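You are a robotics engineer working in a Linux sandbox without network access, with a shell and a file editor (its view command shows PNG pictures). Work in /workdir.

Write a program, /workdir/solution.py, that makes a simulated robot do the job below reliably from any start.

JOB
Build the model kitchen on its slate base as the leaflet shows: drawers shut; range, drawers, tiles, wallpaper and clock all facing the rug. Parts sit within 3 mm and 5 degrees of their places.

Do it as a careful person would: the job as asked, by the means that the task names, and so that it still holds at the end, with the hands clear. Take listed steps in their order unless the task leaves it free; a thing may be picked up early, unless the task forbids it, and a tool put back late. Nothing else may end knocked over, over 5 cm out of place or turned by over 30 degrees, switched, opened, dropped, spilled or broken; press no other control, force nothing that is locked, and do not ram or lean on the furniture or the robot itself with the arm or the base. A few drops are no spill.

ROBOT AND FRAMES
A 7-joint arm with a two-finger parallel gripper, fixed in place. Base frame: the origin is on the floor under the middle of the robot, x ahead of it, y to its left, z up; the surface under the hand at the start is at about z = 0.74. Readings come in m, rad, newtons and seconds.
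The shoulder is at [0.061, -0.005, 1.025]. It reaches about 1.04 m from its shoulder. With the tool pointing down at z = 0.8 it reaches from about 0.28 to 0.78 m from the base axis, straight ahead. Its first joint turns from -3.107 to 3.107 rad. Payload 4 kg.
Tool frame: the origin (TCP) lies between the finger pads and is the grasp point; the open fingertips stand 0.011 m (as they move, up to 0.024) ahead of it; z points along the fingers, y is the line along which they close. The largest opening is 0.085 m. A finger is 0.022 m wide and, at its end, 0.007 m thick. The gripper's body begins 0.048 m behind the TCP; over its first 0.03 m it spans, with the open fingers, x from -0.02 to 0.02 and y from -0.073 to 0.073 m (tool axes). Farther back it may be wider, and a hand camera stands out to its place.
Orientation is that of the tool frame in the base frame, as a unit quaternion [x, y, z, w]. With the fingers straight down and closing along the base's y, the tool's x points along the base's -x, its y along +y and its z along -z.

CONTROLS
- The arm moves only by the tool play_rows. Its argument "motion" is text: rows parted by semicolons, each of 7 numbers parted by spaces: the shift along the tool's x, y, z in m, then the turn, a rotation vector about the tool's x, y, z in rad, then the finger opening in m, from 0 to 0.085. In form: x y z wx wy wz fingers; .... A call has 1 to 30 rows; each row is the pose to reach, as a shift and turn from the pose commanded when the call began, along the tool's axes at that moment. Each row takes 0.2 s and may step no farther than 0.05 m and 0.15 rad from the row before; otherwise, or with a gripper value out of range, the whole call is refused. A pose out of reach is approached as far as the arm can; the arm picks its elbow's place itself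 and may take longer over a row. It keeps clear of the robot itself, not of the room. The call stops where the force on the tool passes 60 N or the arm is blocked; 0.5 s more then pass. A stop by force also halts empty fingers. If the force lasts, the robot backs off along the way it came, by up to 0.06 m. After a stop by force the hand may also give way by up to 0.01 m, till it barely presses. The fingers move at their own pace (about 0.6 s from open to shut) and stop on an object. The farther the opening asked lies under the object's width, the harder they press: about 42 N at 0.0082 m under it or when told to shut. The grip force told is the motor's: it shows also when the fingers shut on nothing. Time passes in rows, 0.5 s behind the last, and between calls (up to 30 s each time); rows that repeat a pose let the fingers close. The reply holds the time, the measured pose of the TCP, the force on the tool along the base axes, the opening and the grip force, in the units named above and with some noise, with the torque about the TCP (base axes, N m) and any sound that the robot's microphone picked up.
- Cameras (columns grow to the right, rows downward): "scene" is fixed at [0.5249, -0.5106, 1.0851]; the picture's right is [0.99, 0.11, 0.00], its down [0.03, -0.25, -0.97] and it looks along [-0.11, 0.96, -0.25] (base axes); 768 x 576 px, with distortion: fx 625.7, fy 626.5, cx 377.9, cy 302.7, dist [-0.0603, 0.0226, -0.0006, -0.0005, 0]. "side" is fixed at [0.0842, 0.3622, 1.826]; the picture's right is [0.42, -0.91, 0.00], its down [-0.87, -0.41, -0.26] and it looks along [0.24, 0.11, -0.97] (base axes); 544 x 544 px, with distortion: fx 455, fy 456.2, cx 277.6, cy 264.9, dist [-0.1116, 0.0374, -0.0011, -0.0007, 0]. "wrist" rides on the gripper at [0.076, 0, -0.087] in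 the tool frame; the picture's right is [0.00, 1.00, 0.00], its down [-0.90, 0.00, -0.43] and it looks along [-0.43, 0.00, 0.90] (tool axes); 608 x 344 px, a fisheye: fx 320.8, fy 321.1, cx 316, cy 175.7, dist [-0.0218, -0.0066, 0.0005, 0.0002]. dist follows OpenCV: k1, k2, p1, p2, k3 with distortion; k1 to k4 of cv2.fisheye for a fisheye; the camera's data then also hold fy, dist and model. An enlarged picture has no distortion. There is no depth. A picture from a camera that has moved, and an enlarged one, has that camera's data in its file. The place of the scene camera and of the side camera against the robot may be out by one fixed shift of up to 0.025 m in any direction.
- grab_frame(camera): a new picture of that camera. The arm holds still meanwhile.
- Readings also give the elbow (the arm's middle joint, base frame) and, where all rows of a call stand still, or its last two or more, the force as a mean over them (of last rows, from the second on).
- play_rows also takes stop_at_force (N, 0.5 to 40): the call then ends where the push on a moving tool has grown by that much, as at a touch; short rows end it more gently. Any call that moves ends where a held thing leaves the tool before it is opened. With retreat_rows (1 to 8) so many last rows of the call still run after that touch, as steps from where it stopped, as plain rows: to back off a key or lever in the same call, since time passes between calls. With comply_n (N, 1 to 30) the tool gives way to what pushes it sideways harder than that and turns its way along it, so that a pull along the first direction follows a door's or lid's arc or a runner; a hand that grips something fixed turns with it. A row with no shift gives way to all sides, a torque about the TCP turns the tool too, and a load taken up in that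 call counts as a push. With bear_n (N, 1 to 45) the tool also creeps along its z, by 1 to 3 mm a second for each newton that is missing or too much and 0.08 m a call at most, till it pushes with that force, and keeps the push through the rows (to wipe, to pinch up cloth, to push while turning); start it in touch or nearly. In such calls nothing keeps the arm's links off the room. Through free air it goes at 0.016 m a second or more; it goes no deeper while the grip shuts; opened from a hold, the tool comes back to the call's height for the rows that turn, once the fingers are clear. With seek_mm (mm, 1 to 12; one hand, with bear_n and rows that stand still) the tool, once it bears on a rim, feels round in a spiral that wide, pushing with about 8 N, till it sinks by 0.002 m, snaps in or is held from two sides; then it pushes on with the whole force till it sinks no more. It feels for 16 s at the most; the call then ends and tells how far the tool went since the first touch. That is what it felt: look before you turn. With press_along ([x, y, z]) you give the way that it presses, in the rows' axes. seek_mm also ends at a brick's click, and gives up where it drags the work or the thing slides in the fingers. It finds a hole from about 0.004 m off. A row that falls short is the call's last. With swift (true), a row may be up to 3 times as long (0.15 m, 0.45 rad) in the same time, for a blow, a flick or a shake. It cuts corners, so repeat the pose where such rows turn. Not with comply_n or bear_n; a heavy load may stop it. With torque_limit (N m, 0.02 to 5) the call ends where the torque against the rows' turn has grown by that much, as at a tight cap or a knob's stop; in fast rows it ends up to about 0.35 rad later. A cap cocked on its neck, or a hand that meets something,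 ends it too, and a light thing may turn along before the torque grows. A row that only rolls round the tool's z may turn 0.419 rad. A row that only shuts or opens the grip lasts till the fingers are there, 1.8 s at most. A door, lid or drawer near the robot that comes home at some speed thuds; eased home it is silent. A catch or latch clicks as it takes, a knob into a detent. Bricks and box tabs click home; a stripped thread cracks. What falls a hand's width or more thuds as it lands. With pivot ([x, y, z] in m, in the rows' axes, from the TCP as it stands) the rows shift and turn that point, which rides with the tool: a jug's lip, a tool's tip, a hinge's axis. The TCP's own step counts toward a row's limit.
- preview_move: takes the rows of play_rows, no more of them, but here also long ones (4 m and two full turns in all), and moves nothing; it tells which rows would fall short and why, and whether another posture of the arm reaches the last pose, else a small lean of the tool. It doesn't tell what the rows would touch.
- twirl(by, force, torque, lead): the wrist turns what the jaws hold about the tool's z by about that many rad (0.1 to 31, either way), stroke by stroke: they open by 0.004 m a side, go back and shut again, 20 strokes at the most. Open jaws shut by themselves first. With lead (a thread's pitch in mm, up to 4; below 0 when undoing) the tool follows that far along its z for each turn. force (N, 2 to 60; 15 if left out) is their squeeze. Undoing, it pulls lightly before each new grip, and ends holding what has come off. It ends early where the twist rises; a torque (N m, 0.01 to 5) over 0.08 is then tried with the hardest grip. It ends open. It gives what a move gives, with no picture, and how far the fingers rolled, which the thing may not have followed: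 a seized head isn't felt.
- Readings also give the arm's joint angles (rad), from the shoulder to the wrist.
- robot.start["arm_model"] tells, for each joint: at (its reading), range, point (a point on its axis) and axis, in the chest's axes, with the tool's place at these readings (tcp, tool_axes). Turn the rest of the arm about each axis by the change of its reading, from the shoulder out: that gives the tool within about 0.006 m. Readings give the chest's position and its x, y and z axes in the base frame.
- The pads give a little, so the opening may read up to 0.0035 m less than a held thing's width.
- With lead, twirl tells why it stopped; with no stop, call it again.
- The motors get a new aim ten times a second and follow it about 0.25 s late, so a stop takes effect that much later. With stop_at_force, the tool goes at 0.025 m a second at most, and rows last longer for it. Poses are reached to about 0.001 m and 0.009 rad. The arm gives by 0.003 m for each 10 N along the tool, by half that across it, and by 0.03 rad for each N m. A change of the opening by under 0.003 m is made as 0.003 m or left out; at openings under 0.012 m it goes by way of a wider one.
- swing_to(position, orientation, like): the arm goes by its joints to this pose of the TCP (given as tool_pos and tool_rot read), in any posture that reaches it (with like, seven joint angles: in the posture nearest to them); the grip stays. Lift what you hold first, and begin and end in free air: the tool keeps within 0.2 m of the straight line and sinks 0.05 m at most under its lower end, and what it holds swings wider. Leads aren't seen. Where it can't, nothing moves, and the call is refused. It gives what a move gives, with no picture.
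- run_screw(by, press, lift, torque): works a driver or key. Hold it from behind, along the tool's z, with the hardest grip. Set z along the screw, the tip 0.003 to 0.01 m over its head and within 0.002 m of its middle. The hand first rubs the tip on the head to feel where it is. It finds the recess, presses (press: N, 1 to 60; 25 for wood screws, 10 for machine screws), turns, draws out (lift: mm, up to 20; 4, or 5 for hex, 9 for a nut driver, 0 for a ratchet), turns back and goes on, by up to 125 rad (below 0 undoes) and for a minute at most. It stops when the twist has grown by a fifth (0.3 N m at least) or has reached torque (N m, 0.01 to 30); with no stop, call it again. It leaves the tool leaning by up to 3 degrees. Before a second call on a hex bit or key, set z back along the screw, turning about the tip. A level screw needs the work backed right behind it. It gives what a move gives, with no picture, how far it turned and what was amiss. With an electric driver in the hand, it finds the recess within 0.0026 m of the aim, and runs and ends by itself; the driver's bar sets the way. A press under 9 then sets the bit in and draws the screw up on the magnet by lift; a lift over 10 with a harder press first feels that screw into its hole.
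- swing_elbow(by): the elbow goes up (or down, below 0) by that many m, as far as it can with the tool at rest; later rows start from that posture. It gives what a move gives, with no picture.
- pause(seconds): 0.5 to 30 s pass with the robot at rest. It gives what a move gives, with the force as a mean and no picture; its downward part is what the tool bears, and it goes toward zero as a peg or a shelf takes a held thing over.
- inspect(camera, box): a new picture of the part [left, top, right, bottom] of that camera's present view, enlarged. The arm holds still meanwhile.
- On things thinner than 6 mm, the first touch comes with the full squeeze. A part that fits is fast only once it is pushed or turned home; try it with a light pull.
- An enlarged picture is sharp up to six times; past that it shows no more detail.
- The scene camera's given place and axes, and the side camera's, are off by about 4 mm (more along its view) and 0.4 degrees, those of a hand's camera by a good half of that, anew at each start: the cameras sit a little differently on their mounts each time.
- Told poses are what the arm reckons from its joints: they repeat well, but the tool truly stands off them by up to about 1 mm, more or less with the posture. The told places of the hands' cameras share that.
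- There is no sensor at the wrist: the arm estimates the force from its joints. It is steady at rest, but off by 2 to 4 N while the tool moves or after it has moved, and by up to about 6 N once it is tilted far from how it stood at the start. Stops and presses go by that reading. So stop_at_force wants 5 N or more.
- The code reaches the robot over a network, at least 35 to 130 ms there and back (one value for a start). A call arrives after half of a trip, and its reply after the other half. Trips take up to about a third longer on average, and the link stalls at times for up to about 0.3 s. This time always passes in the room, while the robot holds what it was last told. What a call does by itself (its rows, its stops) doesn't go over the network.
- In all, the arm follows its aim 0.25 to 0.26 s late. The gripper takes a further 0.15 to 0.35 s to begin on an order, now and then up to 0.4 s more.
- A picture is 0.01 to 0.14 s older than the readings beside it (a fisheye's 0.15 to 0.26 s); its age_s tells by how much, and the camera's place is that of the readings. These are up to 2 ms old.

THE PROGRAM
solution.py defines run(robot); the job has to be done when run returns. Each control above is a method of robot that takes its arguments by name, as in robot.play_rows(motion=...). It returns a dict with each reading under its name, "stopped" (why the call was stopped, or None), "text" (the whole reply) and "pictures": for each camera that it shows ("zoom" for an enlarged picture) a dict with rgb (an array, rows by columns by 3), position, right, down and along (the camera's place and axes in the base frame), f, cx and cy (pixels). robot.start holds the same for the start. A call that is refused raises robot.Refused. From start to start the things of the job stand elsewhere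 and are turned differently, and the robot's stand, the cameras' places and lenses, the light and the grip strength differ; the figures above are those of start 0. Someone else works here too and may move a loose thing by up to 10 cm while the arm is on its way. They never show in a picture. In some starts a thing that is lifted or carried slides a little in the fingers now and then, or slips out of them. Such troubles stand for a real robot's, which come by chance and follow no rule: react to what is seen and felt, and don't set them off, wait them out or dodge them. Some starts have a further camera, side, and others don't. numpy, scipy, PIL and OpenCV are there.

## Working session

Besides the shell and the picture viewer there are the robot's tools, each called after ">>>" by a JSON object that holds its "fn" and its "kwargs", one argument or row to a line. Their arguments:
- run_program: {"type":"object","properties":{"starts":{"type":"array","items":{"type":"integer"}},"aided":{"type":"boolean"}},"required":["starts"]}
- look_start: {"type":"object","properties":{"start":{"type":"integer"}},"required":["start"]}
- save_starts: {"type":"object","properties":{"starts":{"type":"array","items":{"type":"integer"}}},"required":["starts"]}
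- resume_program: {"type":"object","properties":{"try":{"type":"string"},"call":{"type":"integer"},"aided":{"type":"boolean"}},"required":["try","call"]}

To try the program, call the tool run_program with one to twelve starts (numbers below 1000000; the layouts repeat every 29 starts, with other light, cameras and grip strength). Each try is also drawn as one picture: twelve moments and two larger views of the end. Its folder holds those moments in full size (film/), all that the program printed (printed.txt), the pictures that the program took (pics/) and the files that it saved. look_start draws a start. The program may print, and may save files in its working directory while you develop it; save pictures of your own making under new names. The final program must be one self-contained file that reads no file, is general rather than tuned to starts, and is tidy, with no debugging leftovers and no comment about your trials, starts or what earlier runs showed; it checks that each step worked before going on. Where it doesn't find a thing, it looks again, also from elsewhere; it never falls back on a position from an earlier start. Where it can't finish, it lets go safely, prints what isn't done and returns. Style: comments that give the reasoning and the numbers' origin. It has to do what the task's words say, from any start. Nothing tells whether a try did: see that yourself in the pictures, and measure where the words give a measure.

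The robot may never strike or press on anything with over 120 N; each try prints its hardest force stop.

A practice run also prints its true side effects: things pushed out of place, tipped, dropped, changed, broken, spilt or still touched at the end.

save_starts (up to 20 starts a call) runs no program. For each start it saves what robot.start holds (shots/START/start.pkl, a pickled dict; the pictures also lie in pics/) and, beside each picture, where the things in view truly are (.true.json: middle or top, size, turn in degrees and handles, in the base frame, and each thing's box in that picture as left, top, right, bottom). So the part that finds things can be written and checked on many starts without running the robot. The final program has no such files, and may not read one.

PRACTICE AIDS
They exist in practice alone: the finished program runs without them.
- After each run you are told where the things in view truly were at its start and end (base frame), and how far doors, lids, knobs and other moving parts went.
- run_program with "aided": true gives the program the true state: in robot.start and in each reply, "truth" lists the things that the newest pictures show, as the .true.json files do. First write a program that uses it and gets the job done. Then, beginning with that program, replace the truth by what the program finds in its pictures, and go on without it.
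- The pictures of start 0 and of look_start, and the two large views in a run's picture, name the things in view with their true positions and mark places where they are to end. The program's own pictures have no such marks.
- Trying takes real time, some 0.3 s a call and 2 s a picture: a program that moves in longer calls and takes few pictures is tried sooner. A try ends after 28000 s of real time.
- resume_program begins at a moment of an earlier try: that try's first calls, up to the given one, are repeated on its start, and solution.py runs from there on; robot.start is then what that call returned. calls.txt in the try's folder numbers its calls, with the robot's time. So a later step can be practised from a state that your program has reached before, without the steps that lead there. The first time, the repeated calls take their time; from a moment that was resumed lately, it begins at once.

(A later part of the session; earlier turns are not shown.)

```bash
cd /workdir && cat src/a_geom.py src/b_arm.py
```

```text
import functools
import itertools
from typing import NamedTuple

import cv2
import numpy as np
from scipy import fft
from scipy.optimize import least_squares
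from scipy.spatial import ConvexHull
from scipy.spatial.transform import Rotation

MM = 0.001
DEG = np.pi / 180
EX, EY, EZ = np.eye(3)


# ---------------------------------------------------------------- poses (4 x 4 matrices)

def unit(v):
    return v / np.maximum(np.linalg.norm(v, axis=-1, keepdims=True), 1e-12)


def turn(w):
    return cv2.Rodrigues(np.asarray(w, float))[0]


def turn_of(R):
    return Rotation.from_matrix(R[:3, :3]).as_rotvec()


def pose(p=(0, 0, 0), R=None):
    T = np.eye(4)
    T[:3, 3] = p
    if R is not None:
        T[:3, :3] = R
    return T


def flat(x, y, z, yaw=0.0):
    return pose((x, y, z), turn(EZ * yaw))


def spin(w):
    return pose(R=turn(w))


def inv(T):
    return pose(-T[:3, 3] @ T[:3, :3], T[:3, :3].T)


def apply(T, X):
    return np.asarray(X) @ T[:3, :3].T + T[:3, 3]


def moved(T, d):
    return pose(T[:3, 3] + d, T[:3, :3])


def yaw_of(T):
    return np.arctan2(T[1, 0], T[0, 0])


def wrap(a):
    return (a + np.pi) % (2 * np.pi) - np.pi


def between(A, B, s):
    return pose(A[:3, 3] + s * (B[:3, 3] - A[:3, 3]), A[:3, :3] @ turn(s * turn_of(inv(A) @ B)))


def apart(A, B):
    """Distance and angle between two poses."""
    return np.linalg.norm(A[:3, 3] - B[:3, 3]), np.linalg.norm(turn_of(inv(A) @ B))


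# ---------------------------------------------------------------- shapes (given in mm)

def box(x0, x1, y0, y1, z0, z1):
    return np.array(list(itertools.product((x0, x1), (y0, y1), (z0, z1))), float)


def lathe(profile, x=0.0, y=0.0, sides=36):
    """Corners of a convex round body with the given (radius, height) profile."""
    a = np.arange(sides) * 2 * np.pi / sides
    return np.vstack([np.c_[x + r * np.cos(a), y + r * np.sin(a), np.full(sides, z)] for r, z in profile])


class Shape:
    """A rigid thing as a union of convex solids, with points spaced along all its edges.

    `paint` lists strokes (from, to, normal) of patterns on a face; each is brighter on its left.
    `vague` solids stand for parts without a clear outline: they take up room and hide, no more.
    """

    def __init__(self, solids, paint=(), step=2.0, vague=()):
        sharp, solids = len(solids), [*solids, *vague]
        self.solids = [corners * MM for corners in solids]
        self.corners = np.vstack(self.solids)
        self.planes, edges = [], []
        for number, corners in enumerate(solids):
            hull = ConvexHull(corners * MM)
            self.planes.append(np.unique(hull.equations.round(7), axis=0))
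            for i, (tri, others) in enumerate(zip(hull.simplices, hull.neighbors)):
                for k, j in enumerate(others):
                    n1, n2 = hull.equations[i, :3], hull.equations[j, :3]
                    if i < j and n1 @ n2 < 0.9999:
                        edges.append((*np.delete(hull.points[tri], k, 0), n1, n2, np.zeros(3), number))
        for a, b, n in paint:
            a, b, n = np.array(a) * MM, np.array(b) * MM, np.array(n, float)
            edges.append((a, b, n, n, unit(np.cross(n, b - a)), -1))
        rows, owner = [], []
        for a, b, n1, n2, bright, number in edges:
            count = int(np.ceil(np.linalg.norm(b - a) / (step * MM) - 0.01))
            for s in (np.arange(count) + 0.5) / count:
                rows.append([a + s * (b - a), (b - a) / count, n1, n2, bright])
                owner.append(number)
        p, span, n1, n2, bright = np.array(rows).transpose(1, 0, 2)
        # An edge that lies flush against another solid of the same thing does not show.
        e = 0.05 * MM
        out1, out2 = unit(n1 - n2 * np.sum(n1 * n2, 1)[:, None]), unit(n2 - n1 * np.sum(n1 * n2, 1)[:, None])
        keep = np.ones(len(p), bool)
        for number, h in enumerate(self.planes):
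            for probe in (p + e * (out1 - n2), p + e * (out2 - n1)):
                keep &= ((probe @ h[:, :3].T + h[:, 3]).max(1) > 0) | np.isin(owner, (number, -1))
        self.p, self.span, self.n1, self.n2, self.bright = p[keep], span[keep], n1[keep], n2[keep], bright[keep]
        self.sharp = np.array(owner)[keep] < sharp
        self.crease = (np.sum(self.n1 * self.n2, 1) < np.cos(40 * DEG)) | self.bright.any(1)
        self.all_planes, self.first_plane = np.vstack(self.planes), np.cumsum([0] + [len(h) for h in self.planes[:-1]])
        self.lo, self.hi = self.corners.min(0), self.corners.max(0)
        self.middle, self.radius = (self.lo + self.hi) / 2, np.linalg.norm(self.hi - self.lo) / 2

    def distance(self, X):
        """Lower bound of the distance from the points to the shape; negative inside."""
        heights = X @ self.all_planes[:, :3].T + self.all_planes[:, 3]
        return np.maximum.reduceat(heights, self.first_plane, axis=1).min(1)

    def hides(self, X, eye, grow=-0.04 * MM):
        """Which of the points have this shape between them and the eye."""
        hidden = np.zeros(len(X), bool)
        sight = unit(X - eye)
        near = np.flatnonzero(np.linalg.norm(np.cross(sight, self.middle - eye), axis=1) < self.radius + abs(grow))
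        for h in self.planes if len(near) else ():
            at_point = X[near] @ h[:, :3].T + h[:, 3] - grow
            rate = h[:, :3] @ eye + h[:, 3] - grow - at_point
            s = -at_point / np.where(np.abs(rate) < 1e-12, 1e-12, rate)
            enter = np.where(rate < 0, s, 0).max(1).clip(0)
            leave = np.where(rate >= 0, s, 1).min(1)
            hidden[near[enter < leave]] = True
        return hidden


def gap(a, A, b, B, limit):
    """The gap between shape a at pose A and shape b at pose B, or `limit` if it is wider."""
    D = inv(B) @ A
    corners = apply(D, a.corners)
    if (corners.min(0) > b.hi + limit).any() or (corners.max(0) < b.lo - limit).any():
        return limit
    for shape, X in ((b, apply(D, a.p)), (a, apply(inv(D), b.p))):
        X = X[((X > shape.lo - abs(limit)) & (X < shape.hi + abs(limit))).all(1)]
        if len(X):
            limit = min(limit, shape.distance(X).min())
    return limit


# ---------------------------------------------------------------- the arm and its hand

TABLE = 0.740
# Link lengths as robot.start["arm_model"] gives them: upper arm, forearm, wrist to TCP.
SHOULDER = np.array([0.06, 0.0, 1.0247])
UPPER_ARM, FOREARM, HAND = 0.4208, 0.3143, 0.3095
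REACH = 0.722  # of the wrist; leaves the elbow bent by 20 degrees, clear of the stretched posture
WIDE_OPEN = 0.085
DOWN = np.diag([1.0, -1.0, -1.0])  # fingers straight down, camera towards +x
CAMERA = pose((0.076, 0, -0.087), turn(EY * -0.4444) @ turn(EZ * np.pi / 2))  # in the tool frame


def joints(T):
    """Joint angles for a tool pose with the elbow at its highest; None where the arm cannot go."""
    w = T[:3, 3] - HAND * T[:3, 2] - SHOULDER
    d = np.linalg.norm(w)
    if d > REACH or np.hypot(w[0], w[1]) < 0.23 or d < 0.27:
        return None
    q1 = np.arctan2(w[1], w[0])
    q4 = np.arccos((d * d - UPPER_ARM ** 2 - FOREARM ** 2) / (2 * UPPER_ARM * FOREARM))
    q2 = np.arccos(w[2] / d) - np.arctan2(FOREARM * np.sin(q4), UPPER_ARM + FOREARM * np.cos(q4))
    W = (turn(EZ * q1) @ turn(EY * (q2 + q4))).T @ T[:3, :3]
    q5, q6, q7 = -np.arctan2(W[1, 2], W[0, 2]), np.arccos(np.clip(W[2, 2], -1, 1)), -np.arctan2(-W[2, 1], W[2, 0])
    # Joint 6 ends at 2.04 and joint 7 at 3.05; near q6 = 0 the wrist would flip over, near q2 = 0 the shoulder.
    if q2 < 0.05 or not 0.25 < q6 < 1.97 or abs(q5) > 2.0 or abs(q7) > 2.95:
        return None
    return np.array([q1, q2, 0.0, q4, q5, q6, q7])


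def fingertip(opening):
    """How far the fingertips stand ahead of the TCP: they swing on links 57 mm long."""
    return 0.0243 - 0.965 * (0.0569 - np.sqrt(0.05715 ** 2 - (opening / 2 - 0.005) ** 2))


def prism(x, outline):
    """A (y, z) outline drawn out from -x to x."""
    return np.array([(s * x, y, z) for s in (1, -1) for y, z in outline], float)


@functools.lru_cache(None)
def hand_shape(millimetres):
    """Fingers, linkage, body, camera and last arm link at that opening, as measured in pictures."""
    y, tip = millimetres / 2, fingertip(millimetres * MM) / MM
    crank_y, crank_z = np.interp(millimetres, (0, 30, 85), (62, 67, 70)), -np.interp(millimetres, (0, 30, 85), (63, 70, 90))
    finger = [prism(11, [(y, tip), (y + 7, tip), (y + 7, tip - 37.5), (y, tip - 37.5)]),
              prism(7.5, [(y + 7, tip - 6), (y + 13.5, tip - 7), (y + 17, tip - 38), (y + 7, tip - 38)]),
              prism(14, [(y + 5, tip - 38), (y + 14, tip - 33), (y + 31, tip - 41), (crank_y, crank_z),
                         (crank_y, crank_z - 14), (35, -105), (10, -60)]),
              prism(19.5, [(y + 3, tip - 49), (y + 16, tip - 46), (28, -75), (6, -62)])]
    body = [box(-20, 20, -36, 36, -100, -48), lathe([(39, -150), (39, -92)], sides=10),
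            lathe([(47, -370), (47, -150)], sides=10), box(-55, -30, -18, 18, -120, -80),
            box(32, 77, -43, 43, -162, -137)]
    camera = box(35, 98, -18, 18, -120, -80)
    seen = finger + [f * [1, -1, 1] for f in finger] + body[:1]
    return Shape(seen + body[1:] + [camera], step=5), Shape(seen, step=50)


def hand(opening):
    return hand_shape(round(opening / MM))[0]


class Arm:
    """The robot's calls in terms of tool poses in the base frame."""

    def __init__(self, robot):
        self.robot, self.lens = robot, robot.start["pictures"]["wrist"]
        self.mount = np.eye(4)  # where the wrist camera truly sits, against its told place
        self.offset = np.zeros(3)  # of the camera's told place against the tool's; up to 1 mm
        self.tag = ""  # DEV
        self.note(robot.start)
        self.aim, self.grip, self.stop = self.tool, WIDE_OPEN, None

    def note(self, reply):
        self.reply, self.opening = reply, reply["opening"]
        self.tool = pose(reply["tool_pos"] + self.offset, Rotation.from_quat(reply["tool_rot"]).as_matrix())
        self.force = np.array(reply.get("mean force", reply["wrist_force"]))
        for key in set(reply) - KNOWN:  # DEV
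            log("  REPLY", key, reply[key])  # DEV

    def pause(self, seconds=0.5):
        self.note(self.robot.pause(seconds=seconds))

    def follow(self, poses, stride=0.035, pressing=False, **options):
        """Goes through the poses in straight lines; tells whether it got to the end.

        Rows count from the commanded pose, so that is tracked here; only after a stop, or where
        the arm fell short, is it taken anew from the readings. A pressing arm gives like a
        spring and is meant to stay behind its aim.
        """
        rows, last = [], self.aim
        for T in poses:
            far, angle = apart(last, T)
            count = int(max(1, np.ceil(far / stride), np.ceil(angle / 0.12)))
            rows += [between(last, T, (k + 1) / count) for k in range(count)]
            last = T
        # 16 rows keep a call's turn under 2 rad, where rotation vectors still step evenly.
        for first in range(0, len(rows), 16):
            steps = [inv(self.aim) @ T for T in rows[first:first + 16]]
            motion = ";".join(" ".join(f"{v:.6f}" for v in (*D[:3, 3], *turn_of(D), self.grip)) for D in steps)
            self.note(self.robot.play_rows(motion=motion, **options))
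            end = self.aim @ steps[-1]
            self.aim, self.stop = pose(end[:3, 3], turn(turn_of(end))), self.reply["stopped"]
            if self.stop or not (pressing or self.arrived()):
                log("  short", self.stop, np.round(apart(self.tool, self.aim), 4), self.force)  # DEV
                self.pause()
                if self.stop or not self.arrived():
                    self.aim, self.stop = self.tool, self.stop or "short of its aim"
                    return False
        return True

    def arrived(self):
        far, angle = apart(self.tool, self.aim)
        return far < 4 * MM and angle < 0.03

        self.grip = float(np.clip(opening, 0, WIDE_OPEN))
        self.note(self.robot.play_rows(motion=f"0 0 0 0 0 0 {self.grip:.4f}"))

    def pixel(self, X):
        """Where points show in the fisheye picture."""
        Y = apply(inv(self.tool @ CAMERA), X)
        r = np.maximum(np.hypot(Y[..., 0], Y[..., 1]), 1e-9)
        angle = np.arctan2(r, Y[..., 2])
        return (self.lens["f"] * angle / r)[..., None] * Y[..., :2] + [self.lens["cx"], self.lens["cy"]]

    def picture(self, X=None, half=1.0):
        """An enlarged picture of what lies within `half` (m) of the point X, or of the middle."""
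        self.pause()  # the picture is 0.2 s old, and the arm takes a while over its last millimetre
        size = np.array(self.lens["rgb"].shape[1::-1])
        middle, span = size / 2, size[1] / 2
        if X is not None:
            far = np.linalg.norm(X - apply(self.tool, CAMERA[:3, 3]))
            span = np.clip(self.lens["f"] * np.arctan(half / far), size[1] / 10, span)
            middle = np.clip(self.pixel(X), span, size - span)
        reply = self.robot.inspect(camera="wrist", box=[int(round(v)) for v in (*(middle - span), *(middle + span))])
        view = View(reply["pictures"]["zoom"], self.mount, self.opening)
        SAVED.append(dict(tag=self.tag, pic=view.picture, opening=self.opening))  # DEV
        # Poses are counted as the camera's places are, so that what is seen can be aimed at.
        shift = view.tool[:3, 3] - self.tool[:3, 3]
        self.offset, self.aim, self.tool = self.offset + shift, moved(self.aim, shift), view.tool
        return view


def polar(T):
    """A tool pose as bearing, radius, height, lean (two numbers) and roll, seen from the shoulder."""
    x, y, _ = T[:3, 3] - SHOULDER
    bearing = np.arctan2(y, x)
    R = turn(EZ * -bearing) @ T[:3, :3]
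    lean = unit(np.cross(-EZ, R[:, 2])) * np.arccos(np.clip(-R[2, 2], -1, 1))
    return np.array([bearing, np.hypot(x, y), T[2, 3], lean[0], lean[1], yaw_of(turn(-lean) @ R)])


def from_polar(c):
    R = turn(EZ * c[0]) @ turn([c[3], c[4], 0]) @ turn(EZ * c[5]) @ DOWN
    return pose((SHOULDER[0] + c[1] * np.cos(c[0]), SHOULDER[1] + c[1] * np.sin(c[0]), c[2]), R)
```

```bash
cd /workdir && cat src/c_view.py
```

```text
# ---------------------------------------------------------------- pictures and model fits

class View:
    """An enlarged (hence undistorted) picture of the wrist camera."""

    def __init__(self, picture, mount, opening):
        self.told = pose(picture["position"], np.array([picture[k] for k in ("right", "down", "along")]).T)
        self.told[:3, :3] = turn(turn_of(self.told))
        self.mount, self.opening, self.tool = mount, opening, self.told @ inv(CAMERA)
        self.blockers = [(hand_shape(round(opening / MM))[1], self.tool)]
        self.f, self.centre = picture["f"], np.array([picture["cx"], picture["cy"]])
        self.rgb = picture["rgb"]
        self.picture = picture  # DEV
        self.size = np.array(self.rgb.shape[1::-1])
        # Logarithms make an edge's strength independent of the light; the two colour
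        # differences count double as shadows hardly show in them.
        r, g, b = cv2.split(np.log(cv2.GaussianBlur(self.rgb.astype(np.float32), (0, 0), 0.7) + 12))
        self.tones = cv2.merge([(r + g + b) / 3, 1.5 * (r - g), 1.0 * (g - b)])
        self.fields = {}

    @property
    def camera(self):
        return self.told @ self.mount

    @property
    def eye(self):
        return self.camera[:3, 3]

    def project(self, X):
        Y = apply(inv(self.camera), X)
        return self.f * Y[..., :2] / np.maximum(Y[..., 2:], 1e-3) + self.centre

    def rays(self, u):
        u = np.atleast_2d(u)
        return np.c_[(u - self.centre) / self.f, np.ones(len(u))] @ self.camera[:3, :3].T

    def sample(self, image, u):
        u = u.astype(np.float32).reshape(len(u), -1, 2)
        return cv2.remap(image, u, None, cv2.INTER_LINEAR, borderMode=cv2.BORDER_REPLICATE)

    def field(self, blur):
        """Edge directions of the picture, smoothed over about `blur` pixels."""
        blur = 2.0 ** np.clip(np.round(np.log2(blur)), 0, 3)
        if blur not in self.fields:
            self.fields[blur] = edge_field(self.tones, blur)
        return self.fields[blur]

    def uncovered(self, others=()):
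        """A picture that is 1 wherever neither the hand nor one of the other things shows."""
        mask = np.zeros(self.size[::-1], np.float32)
        mask[3:-3, 3:-3] = 1
        for shape, T in (*self.blockers, *others):
            for solid in shape.solids:
                u = np.clip(self.project(apply(T, solid)), -1e5, 1e5).astype(np.int32)
                cv2.fillConvexPoly(mask, cv2.convexHull(u), 0)
        return cv2.erode(mask, np.ones((7, 7)))

    def shows(self, X, others=(), border=4):
        """Which points lie in the picture with none of the other things in front."""
        u = self.project(X)
        ok = ((u > border) & (u < self.size - border)).all(1)
        for shape, T in self.before(X[ok], others) if ok.any() else ():
            back = inv(T)
            ok[ok] = ~shape.hides(apply(back, X[ok]), apply(back, self.eye), 0.3 * MM)
        return ok

    def before(self, X, others):
        """Those of the hand and the other things that come near the lines of sight to the points."""
        bodies, middle, eye = [*self.blockers, *others], X.mean(0), self.eye
        centres = np.array([apply(T, shape.middle) for shape, T in bodies]).reshape(-1, 3)
        s = np.clip((centres - eye) @ (middle - eye) / np.sum((middle - eye) ** 2), 0, 1)
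        off = np.linalg.norm(eye + s[:, None] * (middle - eye) - centres, axis=1) - np.linalg.norm(X - middle, axis=1).max()
        return [body for body, d in zip(bodies, off) if d < body[0].radius]

    def outline(self, shape, T, others=()):
        """Indices of the shape's edge points that should show as edges."""
        eye = apply(inv(T), self.eye)
        sight = unit(eye - shape.p)
        a, b = np.sum(shape.n1 * sight, 1), np.sum(shape.n2 * sight, 1)
        i = np.flatnonzero(shape.sharp & (((a > 0) != (b > 0)) | (shape.crease & (a > 0.03) & (b > 0.03))))
        i = i[self.shows(apply(T, shape.p[i]), others)]
        return i[~shape.hides(shape.p[i], eye)]

    def match(self, shape, T, reach, others=()):
        """Searches the picture within `reach` (m) across each model edge.

        Returns per edge point: its index, its place, the direction in which a shift of it shows,
        the offset (m) of the picture's edge along that, a weight, and its length in the picture (m).
        """
        i = self.outline(shape, T, others)
        if not len(i):
            return i, np.zeros((0, 3)), np.zeros((0, 3)), np.zeros(0), np.zeros(0), np.zeros(0)
        X, span = apply(T, shape.p[i]), shape.span[i] @ T[:3, :3].T
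        normal = np.cross(span, unit(X - self.eye))
        length, normal = np.linalg.norm(normal, axis=1), unit(normal)
        u = self.project(X)
        along = self.project(X + span / 2) - self.project(X - span / 2)
        across = unit(along[:, ::-1] * [1, -1])
        scale = np.sum((self.project(X + MM * normal) - u) * across, 1) / MM
        across, scale = across * np.sign(scale)[:, None], np.maximum(np.abs(scale), 1)
        n = int(np.clip(reach * np.median(scale), 2, 60)) + 2
        steps = np.arange(-n - 0.5, n + 1)
        line = u[:, None] + steps[:, None] * across[:, None]
        slope = np.diff(sum(self.sample(self.tones, line + s * along[:, None]) for s in (-0.4, -0.2, 0, 0.2, 0.4)) / 5, axis=1)
        strength = np.linalg.norm(slope, axis=2)
        side = np.sign(np.sum((shape.bright[i] @ T[:3, :3].T) * normal, 1))
        strength[side[:, None] * slope[..., 0] < 0] *= 0.1
        mid, offsets = strength[:, 1:-1], np.arange(-n + 1, n)
        peaks = (mid >= strength[:, :-2]) & (mid > strength[:, 2:])
        clarity = mid ** 2 / (mid ** 2 + EDGE_CONTRAST ** 2)
        k = np.argmax(peaks * clarity * mid ** 0.3 * np.exp(-(offsets / n) ** 2), 1)
        rows = np.arange(len(i))
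        left, top, right = (strength[rows, k + d] for d in range(3))
        shift = offsets[k] + 0.5 * (left - right) / np.minimum(left - 2 * top + right, -1e-9)
        found = peaks[rows, k]
        return i, X, normal, np.where(found, shift, n) / scale, found * clarity[rows, k] ** 2, length


EDGE_CONTRAST = 0.015  # step in log tone per pixel at which an edge stands out from the grain
LAYER = 4 * MM  # between a chart's layers; half of it shifts an edge by 1 mm in a slanting view


def tukey(residual, limit):
    return np.clip(1 - (residual / limit) ** 2, 0, 1) ** 2


def edge_field(tones, blur, floor=1.0):
    """Cosine and sine of twice the angle of the edge normal, fading to 0 where nothing stands out.

    Doubling the angle makes it the same for dark-on-light and light-on-dark.
    """
    smooth = cv2.GaussianBlur(tones, (0, 0), blur / 2)
    gx, gy = (cv2.Sobel(smooth, -1, *d, scale=1 / 8) for d in ((1, 0), (0, 1)))
    xx, yy, xy = (cv2.transform(v, np.ones((1, 3))) for v in (gx * gx, gy * gy, gx * gy))
    energy = xx + yy + (floor * EDGE_CONTRAST / np.sqrt(blur)) ** 2
    return cv2.GaussianBlur(cv2.merge([(xx - yy) / energy, 2 * xy / energy]), (0, 0), blur * 0.6)


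def spaced(half, step):
    n = int(np.ceil(half / step))
    return np.linspace(-half, half, 2 * n + 1)


def search(shape, poses, shifts, views, step, others=()):
    """Score of every pose under every shift, by how well the model's edges lie on the pictures'."""
    scores = np.zeros((len(poses), len(shifts)))
    for k, T in enumerate(poses):
        total = 0
        for view in views:
            i = view.outline(shape, T, others)
            i = i[::1 + len(i) // 160]
            if len(i) < 3:
                continue
            X, span = apply(T, shape.p[i]), shape.span[i] @ T[:3, :3].T
            along = view.project(X + span / 2) - view.project(X - span / 2)
            length, (dx, dy) = np.linalg.norm(along, axis=1), unit(along).T
            field = view.field(0.8 * step * view.f / np.linalg.norm(T[:3, 3] - view.eye))
            seen = view.sample(field, view.project(X[:, None] + shifts))
            scores[k] += (length * (dy * dy - dx * dx)) @ seen[..., 0] - (length * 2 * dx * dy) @ seen[..., 1]
            total += length.sum()
        scores[k] /= max(total, 1e-9)
    return scores


class Fit(NamedTuple):
    T: np.ndarray
    share: float  # of the model's edges that were found in the pictures
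    length: float  # of the model's edges

    @property
    def evidence(self):
        """Edges found, less what chance would give; unlike the share it grows with the detail explained."""
        return self.length * (self.share - 0.4)


def refine(shape, T, views, reaches, slack, others=()):
    """Fits the pose to the pictures' edges, searching within each of `reaches` (mm) in turn.

    `slack` gives how far the pose may be expected to lie from T: three shifts and three turns in
    T's own axes, 0 for those that are known.
    """
    start, slack = T, np.maximum(slack, 1e-7)
    for reach in np.multiply(reaches, MM):
        found = [view.match(shape, T, reach, others) for view in views]
        if sum(len(f[0]) for f in found) < 6:
            return Fit(T, 0.0, 0.0)
        X, normal, offset, weight, length = (np.concatenate([f[k] for f in found]) for k in range(1, 6))
        J = np.c_[normal @ T[:3, :3], np.cross(X - T[:3, 3], normal) @ T[:3, :3]]
        gone = np.r_[apply(inv(start), T[:3, 3]), turn_of(inv(start) @ T)]
        x = np.zeros(6)
        for limit in np.linspace(1.3, 0.6, 5) * reach:
            # Every 10 mm of edge counts as one measurement that is good to a quarter of the reach.
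            w = weight * tukey(offset - J @ x, limit) * length / (10 * MM) / (reach / 4) ** 2
            x = np.linalg.solve(J.T @ (J * w[:, None]) + np.diag(slack ** -2), J.T @ (w * offset) - gone / slack ** 2)
        T = T @ pose(x[:3], turn(x[3:]))
        share = np.sum(length * np.sqrt(weight) * tukey(offset - J @ x, reach)) / length.sum()
    return Fit(T, share, length.sum())


class Chart:
    """A stretch of the table as the views show it, laid out in square cells like a map.

    An edge is sharp only in the layer at its own height; in the others the views disagree on it.
    """

    def __init__(self, views, corner, size, others=(), cell=1.5 * MM):
        self.views, self.corner, self.cell, self.layers = views, corner, cell, {}
        self.size = np.array(size)
        j, i = np.meshgrid(*(np.arange(fft.next_fast_len(int(s / cell))) for s in size))
        self.X = apply(pose((*corner[:2, 3], TABLE), corner[:3, :3]), np.stack([j, i, 0 * i], -1) * cell)
        self.masks = [view.uncovered(others) for view in views]
        self.tones, count = np.zeros(self.X.shape, np.float32), np.zeros((*i.shape, 1))
        for tones, mask in self.flattened(2 * LAYER):
            self.tones += tones * mask[..., None]
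            count += mask[..., None]
        self.tones /= np.maximum(count, 1)
        self.seen = count[..., 0] > 0

    def flattened(self, height):
        """Each view's tones in the plane at that height over the table, and where it sees that plane."""
        corners = self.X[(0, 0, 1), (0, 1, 0)] + EZ * height
        for view, uncovered in zip(self.views, self.masks):
            origin, along, across = apply(inv(view.camera), corners)
            K = np.array([[view.f, 0, view.centre[0]], [0, view.f, view.centre[1]], [0, 0, 1]])
            H = K @ np.c_[along - origin, across - origin, origin]
            shrink = np.clip(self.cell * view.f / abs(view.eye[2] - TABLE - height), 1, 8)
            tones, mask = (cv2.warpPerspective(image, H, self.X.shape[1::-1], flags=cv2.INTER_LINEAR | cv2.WARP_INVERSE_MAP)
                           for image in (cv2.GaussianBlur(view.tones, (0, 0), 0.3 * shrink), uncovered))
            yield tones, (mask > 0.99) & ((self.X + EZ * height - view.eye) @ view.camera[:3, 2] > 0)

    def layer(self, height):
        """The spectrum of the edge directions at that height."""
        if height not in self.layers:
            edges, count = np.zeros((*self.X.shape[:2], 2), np.float32), np.zeros(self.X.shape[:2])
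            for tones, mask in self.flattened(height):
                x, y, w, h = cv2.boundingRect(mask.astype(np.uint8))
                if w * h:
                    part = slice(y, y + h), slice(x, x + w)
                    edges[part] += edge_field(tones[part], 1.0, 1.6) * mask[part][..., None]
                    count += mask
            self.layers[height] = fft.fft2(((edges @ [1, 1j]) / np.maximum(count, 1)).astype(np.complex64))
        return self.layers[height]

    def covers(self, X, beyond=0.0):
        Y = apply(inv(self.corner), X)[..., :2]
        return ((Y > -beyond) & (Y < self.size + beyond)).all()

    def candidates(self, shape, rest, sweep, handicap):
        """Scores and places of a shape that rests like that, turned by up to `sweep`; the best first."""
        p, span, up = apply(rest, shape.p), shape.span @ rest[:3, :3].T, rest[2, :3]
        i = ((shape.n1 @ up > 0.01) != (shape.n2 @ up > 0.01)) | (shape.bright.any(1) & (shape.n1 @ up > 0.3))
        i &= shape.sharp & ~shape.hides(shape.p, 10 * up) & (np.hypot(span[:, 0], span[:, 1]) > 0.1 * MM)
        p, span, level = p[i, :2] @ [1, 1j] / self.cell, span[i, :2] @ [1, 1j], np.round(p[i, 2] / LAYER)
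        levels = [k for k in np.unique(level) if np.abs(span[level == k]).sum() > 0.12 * np.abs(span).sum()] or [np.median(level)]
        weights = -span ** 2 / np.abs(span) / np.abs(span[np.isin(level, levels)]).sum()  # the normal's angle, doubled
        best, best_yaw = np.full(self.X.shape[:2], -1.0), np.zeros(self.X.shape[:2])
        for yaw in np.arange(0, sweep + 1e-9, np.clip(1.4 / np.abs(p).max(), 1.5 * DEG, 10 * DEG)):
            spun, spectrum = np.exp(1j * (yaw - yaw_of(self.corner))), 0
            for k in levels:
                template, at = np.zeros(best.shape, np.complex64), np.round(p[level == k] * spun)
                np.add.at(template, (at.imag.astype(int) % len(best), at.real.astype(int) % best.shape[1]), weights[level == k] * spun ** 2)
                spectrum = spectrum + self.layer(k * LAYER) * fft.fft2(template).conj()
            score = fft.ifft2(spectrum).real
            best_yaw[score > best] = yaw
            best = np.maximum(best, score)
        apart_cells = 2 * int(15 * MM / self.cell) + 1
        rank = best - handicap
        i, j = np.nonzero((rank == cv2.dilate(rank, np.ones((apart_cells, apart_cells)))) & (best > 0.25))
        order = np.argsort(-rank[i, j])[:200]
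        return [(best[k], flat(*self.X[k], best_yaw[k])) for k in zip(i[order], j[order])]


def calibrate(shape, T, views):
    """Finds how the wrist camera truly sits on its mount, from views of a thing of known height.

    Each view is fitted on its own first, since the mount can be off by 6 mm. Returns the mount,
    the thing's pose and how many views agreed.
    """
    seen = []
    for view in views:
        if len(view.outline(shape, T)) < 0.3 * len(shape.p):
            continue
        shifts = np.array([(x, y, 0) for x in spaced(0.016, 0.002) for y in spaced(0.016, 0.002)])
        poses = [moved(T, EZ * z) for z in (-0.007, 0, 0.007)]
        scores = search(shape, poses, shifts, [view], 0.002)
        k, j = np.unravel_index(scores.argmax(), scores.shape)
        fit, share, _ = refine(shape, moved(poses[k], shifts[j]), [view], (5, 4, 3, 2, 1.5, 1, 1), (0.01,) * 3 + (0.02,) * 3)
        points = shape.p[view.outline(shape, fit)]
        if share > 0.45 and len(points) > 100:
            points = points[::len(points) // 20]
            seen.append((view.told, points, unit(apply(inv(view.camera) @ fit, points))))

    def misses(x):
        out = []
        for told, points, sight in seen:
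            Y = apply(inv(told @ pose(x[:3], turn(x[3:6]))) @ flat(*x[6:8], T[2, 3], x[8]), points)
            out.append(np.cross(Y, sight) / MM)
        return out

    def residuals(x):
        # The mount is good to a few mm and tenths of a degree.
        return np.concatenate([m.ravel() for m in misses(x)] + [x[:3] / 0.01, x[3:6] / 0.01])

    x = least_squares(residuals, [0, 0, 0, 0, 0, 0, *T[:2, 3], yaw_of(T)], loss="soft_l1", f_scale=0.3, x_scale=MM).x
    return pose(x[:3], turn(x[3:6])), flat(*x[6:8], T[2, 3], x[8]), sum(np.abs(m).mean() < 0.4 for m in misses(x))
```

```bash
cd /workdir && cat src/d_parts.py src/e_world.py
```

```text
# ---------------------------------------------------------------- the kit, as measured in pictures
# Each part has its origin under its middle, x along its width and its front towards -y.

def band(x0, x1, y0, y1, bright=True):
    """The long edges of a stripe painted on the plane z = 0."""
    corners = [(x0, y0, 0), (x1, y0, 0), (x1, y1, 0), (x0, y1, 0)][::1 if bright else -1]
    return [(a, b, EZ) for a, b in zip(corners, corners[1:] + corners[:1]) if np.abs(np.subtract(a, b)).max() > 3]


def ring(x, y, r, bright):
    a = np.linspace(0, 2 * np.pi, 33)[::1 if bright else -1]
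    corners = np.c_[x + r * np.cos(a), y + r * np.sin(a), 0 * a]
    return [(p, q, EZ) for p, q in zip(corners, corners[1:])]


def peg(x, y, z, height, radius):
    return lathe([(radius, z), (radius, z + height - 2.5), (0.72 * radius, z + height)], x, y, 12)


BASE_HEIGHT = 21.5 * MM
PEG_ROW, TILE_SLOT, WALL_SLOT = 13.2, 43.55, 63.5


def base_shape():
    """The base, with its origin on top: two slots, the joints of the slates and the rug's rings."""
    paint = band(-125.6, 125.6, WALL_SLOT - 3.8, WALL_SLOT + 3.8, False) + band(-95.7, 95.7, TILE_SLOT - 3.25, TILE_SLOT + 3.25, False)
    for y, x0, x1 in ((24.6, -130, 130), (-8.4, -130, 130), (-41.4, -130, -15), (-41.4, 48, 130)):
        paint += band(x0, x1, y - 0.74, y + 0.74)
    for first, y0, y1 in ((-83.2, 27, 34), (-110, -6, 22), (-83.2, -39, -10), (-110, -72, -44)):
        for x in np.arange(first, 130, 50.93):
            if y0 > -10 or not -15 < x < 48:
                paint += band(x - 0.74, x + 0.74, y0, y1)
    for k in range(7):
        paint += ring(16, -44.7, 26.5 - 3 * k, k % 2 == 0)
    pegs = [peg(s * x, PEG_ROW, 0, 7, r) for x, r in ((40.4, 4.2), (81, 3.2), (113, 3.2)) for s in (1, -1)]
    return Shape([box(-134.8, 134.8, -74.4, 74.4, -BASE_HEIGHT / MM, 0)] + pegs, paint, 4)


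def carcass_shape():
    sides = [box(-29, -25.5, -23.5, 23.5, 0, 68.6), box(25.5, 29, -23.5, 23.5, 0, 68.6), box(-25.5, 25.5, 20.5, 23.5, 0, 68.6)]
    boards = [box(-25.5, 25.5, -23.5, 20.5, *z) for z in ((0, 9.1), (26.1, 28.6), (45.6, 48.1), (65.1, 68.6))]
    return Shape(sides + boards + [peg(x, -2.3, 68.6, 4.4, 3) for x in (-16, 16)])


def drawer_shape():
    return Shape([box(-27.3, 27.3, -23.5, -19.5, 0, 17.2), box(-24.6, -21.6, -19.5, 23.5, 0, 15.7), box(21.6, 24.6, -19.5, 23.5, 0, 15.7),
                  box(-21.6, 21.6, 20.5, 23.5, 0, 15.7), box(-21.6, 21.6, -19.5, 20.5, 0, 2)])


def range_shape():
    return Shape([box(-66.2, 66.2, -23.8, 25.5, 0, 70.8)] + [peg(x, 0.2, 70.8, 5.8, 3) for x in (-42, 6.2, 45.2)], step=3)


def mantel_shape():
    return Shape([box(-102.5, 102.5, -10, 10, 7, 13.6), box(-98.5, 98.5, -7, 7, 0, 7), box(56, 66, -2.85, 1.45, 13.6, 19.6),
                  peg(-65.5, -0.7, 13.6, 6, 2.7), peg(-20, -0.7, 13.6, 6, 2.7)], step=3)


def clock_shape():
    """A drum on a foot; only the front has the dark dial."""
    a = np.arange(25) * np.pi / 12
    dial = np.c_[12.2 * np.cos(a), np.full(25, -6.1), 20.4 - 12.2 * np.sin(a)]
    drum = lathe([(14, -6), (14, 6)])[:, [0, 2, 1]] + [0, 0, 20.4]
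    return Shape([drum, box(-10.9, 10.9, -6.85, 6.85, 0, 7.7)], [(p, q, -EY) for p, q in zip(dial, dial[1:])])


def leaflet_shape():
    """An A3 sheet with a printed frame, leaning back over its foot plate; the origin is under its lower edge."""
    sheet = pose((0, 0, 5), turn(EX * 60 * DEG))
    frame = band(-201.5, -200.5, 7, 250, False) + band(200.5, 201.5, 7, 250, False) + band(-201, 201, 6.8, 7.8, False)
    return Shape([apply(sheet, box(-210, 210, 0, 300, -3, 0)), box(-203, 203, 10, 192, 0, 4)],
                 [(*apply(sheet, (a, b)), sheet[:3, 2]) for a, b, _ in frame], 8)


class Kind:
    """A sort of thing: its shape, its tones against the table's, and how often it looks the same in a turn."""

    def __init__(self, name, shape, colour=(0, 0, 0), turns=1):
        self.name, self.shape, self.colour, self.turns = name, shape, np.array(colour), turns
        self.upright = flat(0, 0, -shape.lo[2])


ROUND = 0
BASE = Kind("base", base_shape(), (-0.3, 0, -0.05))
CARCASS = Kind("carcass", carcass_shape(), (-0.14, 0.28, 0.31))
DRAWER = Kind("drawer", drawer_shape(), (-0.22, 0.15, 0.11))
WORKTOP = Kind("worktop", Shape([box(-28.9, 28.9, -25.4, 25.4, 0, 7.6)]), (-0.67, -0.03, -0.09), 2)
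RANGE = Kind("range", range_shape(), (-0.66, -0.08, -0.1))
SCONES = Kind("scone board", Shape([lathe([(17, 0), (17, 9.5)])], vague=[lathe([(13.5, 9.5), (12.5, 18)], sides=12)]), (-0.3, 0.29, 0.26), ROUND)
LID = Kind("hotplate lid", Shape([lathe([(15, 0), (15, 4)]), lathe([(15.5, 4), (15.5, 9.1), (12, 10), (7, 10.7), (1, 11)])]),
           (0, 0.02, 0.04), ROUND)
TILES = Kind("tile panel", Shape([box(-95, 95, -3, 3, 0, 131)], step=4))
MANTEL = Kind("mantel", mantel_shape(), (-0.12, 0.22, 0.3))
PLANT = Kind("plant", Shape([lathe([(8, 0), (9.5, 15.6)])], vague=[lathe([(5, 15.6), (9, 26), (4, 35)], sides=12)]), (-0.7, -0.1, 0.06), ROUND)
VASE = Kind("vase", Shape([lathe([(7.6, 0), (9.2, 7), (7.5, 13), (3.5, 17.5)]), lathe([(3.5, 17.5), (3.5, 20)])]),
            (-0.35, -0.6, -0.23), ROUND)
CLOCK = Kind("clock", clock_shape(), (-0.14, 0.23, 0.38))
WALL = Kind("wallpaper wall", Shape([box(-124.5, 124.5, -3.5, 3.5, 0, 196)], step=4))
RACK = Kind("rack", Shape([box(-90, 90, -18.5, -3.5, 0, 24), box(-90, 90, 3.5, 38.5, 0, 24), box(-90, 90, 46.5, 61.5, 0, 24)], step=4))
# The two panels stand in the rack's slots, whose floors are 5 mm up; the wall leans back a little.
IN_RACK = {TILES: flat(0, 0, 5 * MM), WALL: pose((0, 42.5 * MM, 5 * MM), turn(EX * -1.5 * DEG))}
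FULL_RACK = Kind("full rack", Shape([solid / MM for solid in RACK.shape.solids]
                                    + [apply(T, kind.shape.corners) / MM for kind, T in IN_RACK.items()], step=6), (-0.2, 0, 0))
LEAFLET = Kind("leaflet", leaflet_shape(), (0.1, -0.02, -0.05))
# The spares of another job lie beside the kit; the nuts look much like the lids.
NUT = Kind("nut", Shape([lathe([(12.4, 0), (12.4, 8), (10.7, 14), (6.2, 18.5), (1, 20)])]), (0.05, 0.02, 0.03), ROUND)
HINGE = Kind("hinge", Shape([box(-12, 12, -62, 62, 0, 10), box(-17, 17, 56, 80, 0, 30)], step=4), (-0.65, -0.29, -0.08))

# Large things first: what is found is ruled out as a place for the smaller ones.
STOCK = {RANGE: 1, CARCASS: 2, MANTEL: 1, DRAWER: 6, WORKTOP: 2, HINGE: 2, SCONES: 1, VASE: 1, PLANT: 1, CLOCK: 1, LID: 2, NUT: 4}

# Where the pads may pinch: the closing axis and the block between them (mm). The first is the best.
PINCHES = {
    CARCASS: [(EX, box(-29, 29, -8, 8, 46, 66)), (EY, box(-8, 8, -23.5, 23.5, 45, 68))],
    DRAWER: [(EX, box(-27.3, 27.3, -23.5, -19.5, 2, 16)), (EY, box(-8, 8, -23.5, 23.5, 2, 15)), (EX, box(-24.6, 24.6, -4, 12, 2, 15))],
    WORKTOP: [(EX, box(-28.9, 28.9, -8, 8, 2, 7.6)), (EY, box(-8, 8, -25.4, 25.4, 2, 7.6))],
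    RANGE: [(EY, box(x - 8, x + 8, -25.2, 25.5, 48, 70)) for x in (0, -35, 35)],
    SCONES: [(EX, box(-17, 17, -3, 3, 2, 9.5))],
    LID: [(EX, box(-15.5, 15.5, -3, 3, 3, 9))],
    TILES: [(EY, box(x - 8, x + 8, -3, 3, 120, 131)) for x in (0, -30, 30)],
    MANTEL: [(EY, box(x - 8, x + 8, -9.8, 9.8, 7, 13.6)) for x in (0, -40, 40, -80, 80)],
    PLANT: [(EX, box(-9.5, 9.5, -3, 3, 8, 15.6))],
    VASE: [(EX, box(-9.4, 9.4, -3, 3, 4, 10))],
    CLOCK: [(EY, box(-8, 8, -6.85, 6.85, 2, 7.7)), (EX, box(-14, 14, -5, 5, 16, 24))],
    WALL: [(EY, box(x - 8, x + 8, -3.5, 3.5, 185, 196)) for x in (15, -30, 40)],
}


# ---------------------------------------------------------------- what stands where, and ways through it

class Trouble(Exception):
    """A step did not go as planned."""


class Thing:
    def __init__(self, kind, T):
        self.kind, self.shape, self.T = kind, kind.shape, T
        self.built = False

    @property
    def centre(self):
        return apply(self.T, self.shape.middle)

    @property
    def body(self):
        return self.shape, self.T


SIGHT = CAMERA[:3, :3] @ unit(np.array([0, -0.16, 1]))  # the middle of what the fingers leave free
GAZES = np.array([(0, 0, 0, side, -lean, roll) for lean in np.arange(-0.45, 1.1, 0.1) for side in np.arange(-3, 4) * 0.2
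                  for roll in np.arange(-6, 7) * 0.47])
GAZE_AXES = np.array([from_polar(gaze)[:3, :3] for gaze in GAZES])
CRUISE_MARGIN = 12 * MM
SWEEP = np.array([0.5, 1, 1, 0.2, 0.2, 0.13])  # how far a unit of each polar number moves the hand's corners


def lowest(bodies):
    return min(apply(T, shape.corners)[:, 2].min() for shape, T in bodies)


class World:
    def __init__(self):
        self.things = []
        self.fences = {}  # planes (inward normal, a point) beyond which the room is unknown
        self.random = np.random.default_rng(0)

    def add(self, kind, T):
        self.things.append(Thing(kind, T))
        return self.things[-1]

    def all(self, kind):
        return [thing for thing in self.things if thing.kind is kind]

    def bodies(self, *but):
        return [thing.body for thing in self.things if thing not in but]

    def clearance(self, bodies, limit, but=()):
        """The least gap between these bodies and the other things, or `limit` if all are wider."""
        others = self.bodies(*but)
        centres = np.array([apply(T, shape.middle) for shape, T in others]).reshape(-1, 3)
        radii = np.array([shape.radius for shape, _ in others])
        for shape, T in bodies:
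            corners = apply(T, shape.corners)
            limit = min(limit, *(((corners - point) @ normal).min() for normal, point in self.fences.values()), np.inf)
            away = np.linalg.norm(centres - centres.clip(corners.min(0), corners.max(0)), axis=1) - radii
            for k in np.flatnonzero(away < max(limit, 0)):
                limit = gap(shape, T, *others[k], limit)
        return limit

    def route(self, start, goal, load, floor, but=()):
        """Legs of tool poses that take the load (shapes with their poses in the tool frame) to the goal.

        Legs are straight in polar numbers, so they curve round the robot. Trees of legs grow from
        both ends, first upwards, until a free leg joins them.
        """
        def at(T):
            return [(shape, T @ G) for shape, G in load]

        def unwound(T):
            c, q = polar(T), joints(T)
            return c if q is None else np.r_[c[:5], q[6] + wrap(c[5] - q[6])]

        ends = np.array([unwound(start), unwound(goal)])
        tight = np.array([self.clearance(at(T), CRUISE_MARGIN, but) for T in (start, goal)]) - MM
        low = np.array([lowest(at(T)) for T in (start, goal)]) - 2 * MM

        def leg(a, b):
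            count = int(np.linalg.norm((b - a) * SWEEP) / 0.012) + 1
            return a + (b - a) * (np.arange(1, count + 1) / count)[:, None]

        def free(a, b):
            for c in self.random.permutation(leg(a, b)):
                # Where an end is tight or low, the way may be so too, but only close to that end.
                T, gone = from_polar(c), np.linalg.norm((c - ends) * SWEEP, axis=1)
                margin = min(CRUISE_MARGIN, *(tight + 0.1 * gone))
                if joints(T) is None and gone[0] > 0.03 or lowest(at(T)) < min(floor, *(low + 0.3 * gone)):
                    return False
                if self.clearance(at(T), margin, but) < margin:
                    return False
            return True

        trees = [[ends[0]]], [[ends[1]]]
        way = list(ends) if free(*ends) else None
        for k in range(600 * (way is None)):
            mine, theirs = trees[k % 2], trees[1 - k % 2]
            path = mine[0] if k < 12 else mine[self.random.integers(len(mine))]
            step = np.array([0, 0, 0.04 * (1 + k // 2), 0, 0, 0])
            if k >= 12:
                easy = np.r_[path[-1][0], 0.5, 1.05, 0, 0, path[-1][5]]
                step = self.random.random(6) * (easy - path[-1]) + self.random.normal(0, 0.08 * self.random.random(), 6) / SWEEP
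            path = path + [path[-1] + step]
            if free(*path[-2:]):
                mine.append(path)
                near = sorted(theirs, key=lambda other: np.linalg.norm((other[-1] - path[-1]) * SWEEP))[:6]
                other = next((other for other in near if free(path[-1], other[-1])), None)
                if other is not None:
                    way = (path + other[::-1])[::1 - 2 * (k % 2)]
                    break
        if way is None:
            raise Trouble("no free way")
        legs = []
        while len(way) > 1:
            k = next(k for k in range(len(way) - 1, 0, -1) if k == 1 or free(way[0], way[k]))
            legs.append([from_polar(c) for c in leg(way[0], way[k])[::-2][::-1]])
            way = way[k:]
        return legs

    def viewpoint(self, points, far, towards, start, floor, but=()):
        """A free tool pose that shows the points from about `far` away, in about the direction `towards`."""
        X = points.mean(0)
        axes = turn(EZ * polar(pose(X))[0]) @ GAZE_AXES
        cost = np.arccos(np.clip(axes @ SIGHT @ -unit(towards), -1, 1))
        cost += 0.08 * np.abs(GAZES[:, 5] - polar(start)[5]) + 0.15 * np.hypot(GAZES[:, 3], GAZES[:, 4])
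        stretches = 1.12 ** np.arange(8)
        cost = cost[:, None] + np.log(stretches)
        best, least = None, np.inf
        for k, j in zip(*np.unravel_index(np.argsort(cost, axis=None), cost.shape)):
            if cost[k, j] > min(least, 2.5):
                break
            eye = X - axes[k] @ SIGHT * far * stretches[j]
            T = pose(eye - axes[k] @ CAMERA[:3, 3], axes[k])
            bodies = [(hand(WIDE_OPEN), T)]
            if T[2, 3] < floor or joints(T) is None or lowest(bodies) < floor:
                continue
            if self.clearance(bodies, 2 * CRUISE_MARGIN) > 1.5 * CRUISE_MARGIN:
                hidden = np.zeros(len(points), bool)
                for shape, U in self.bodies(*but):
                    hidden |= shape.hides(apply(inv(U), points), apply(inv(U), eye))
                if cost[k, j] + 2 * hidden.mean() < least:
                    best, least = T, cost[k, j] + 2 * hidden.mean()
        if best is None:
            raise Trouble("no place to look from")
        return best
```

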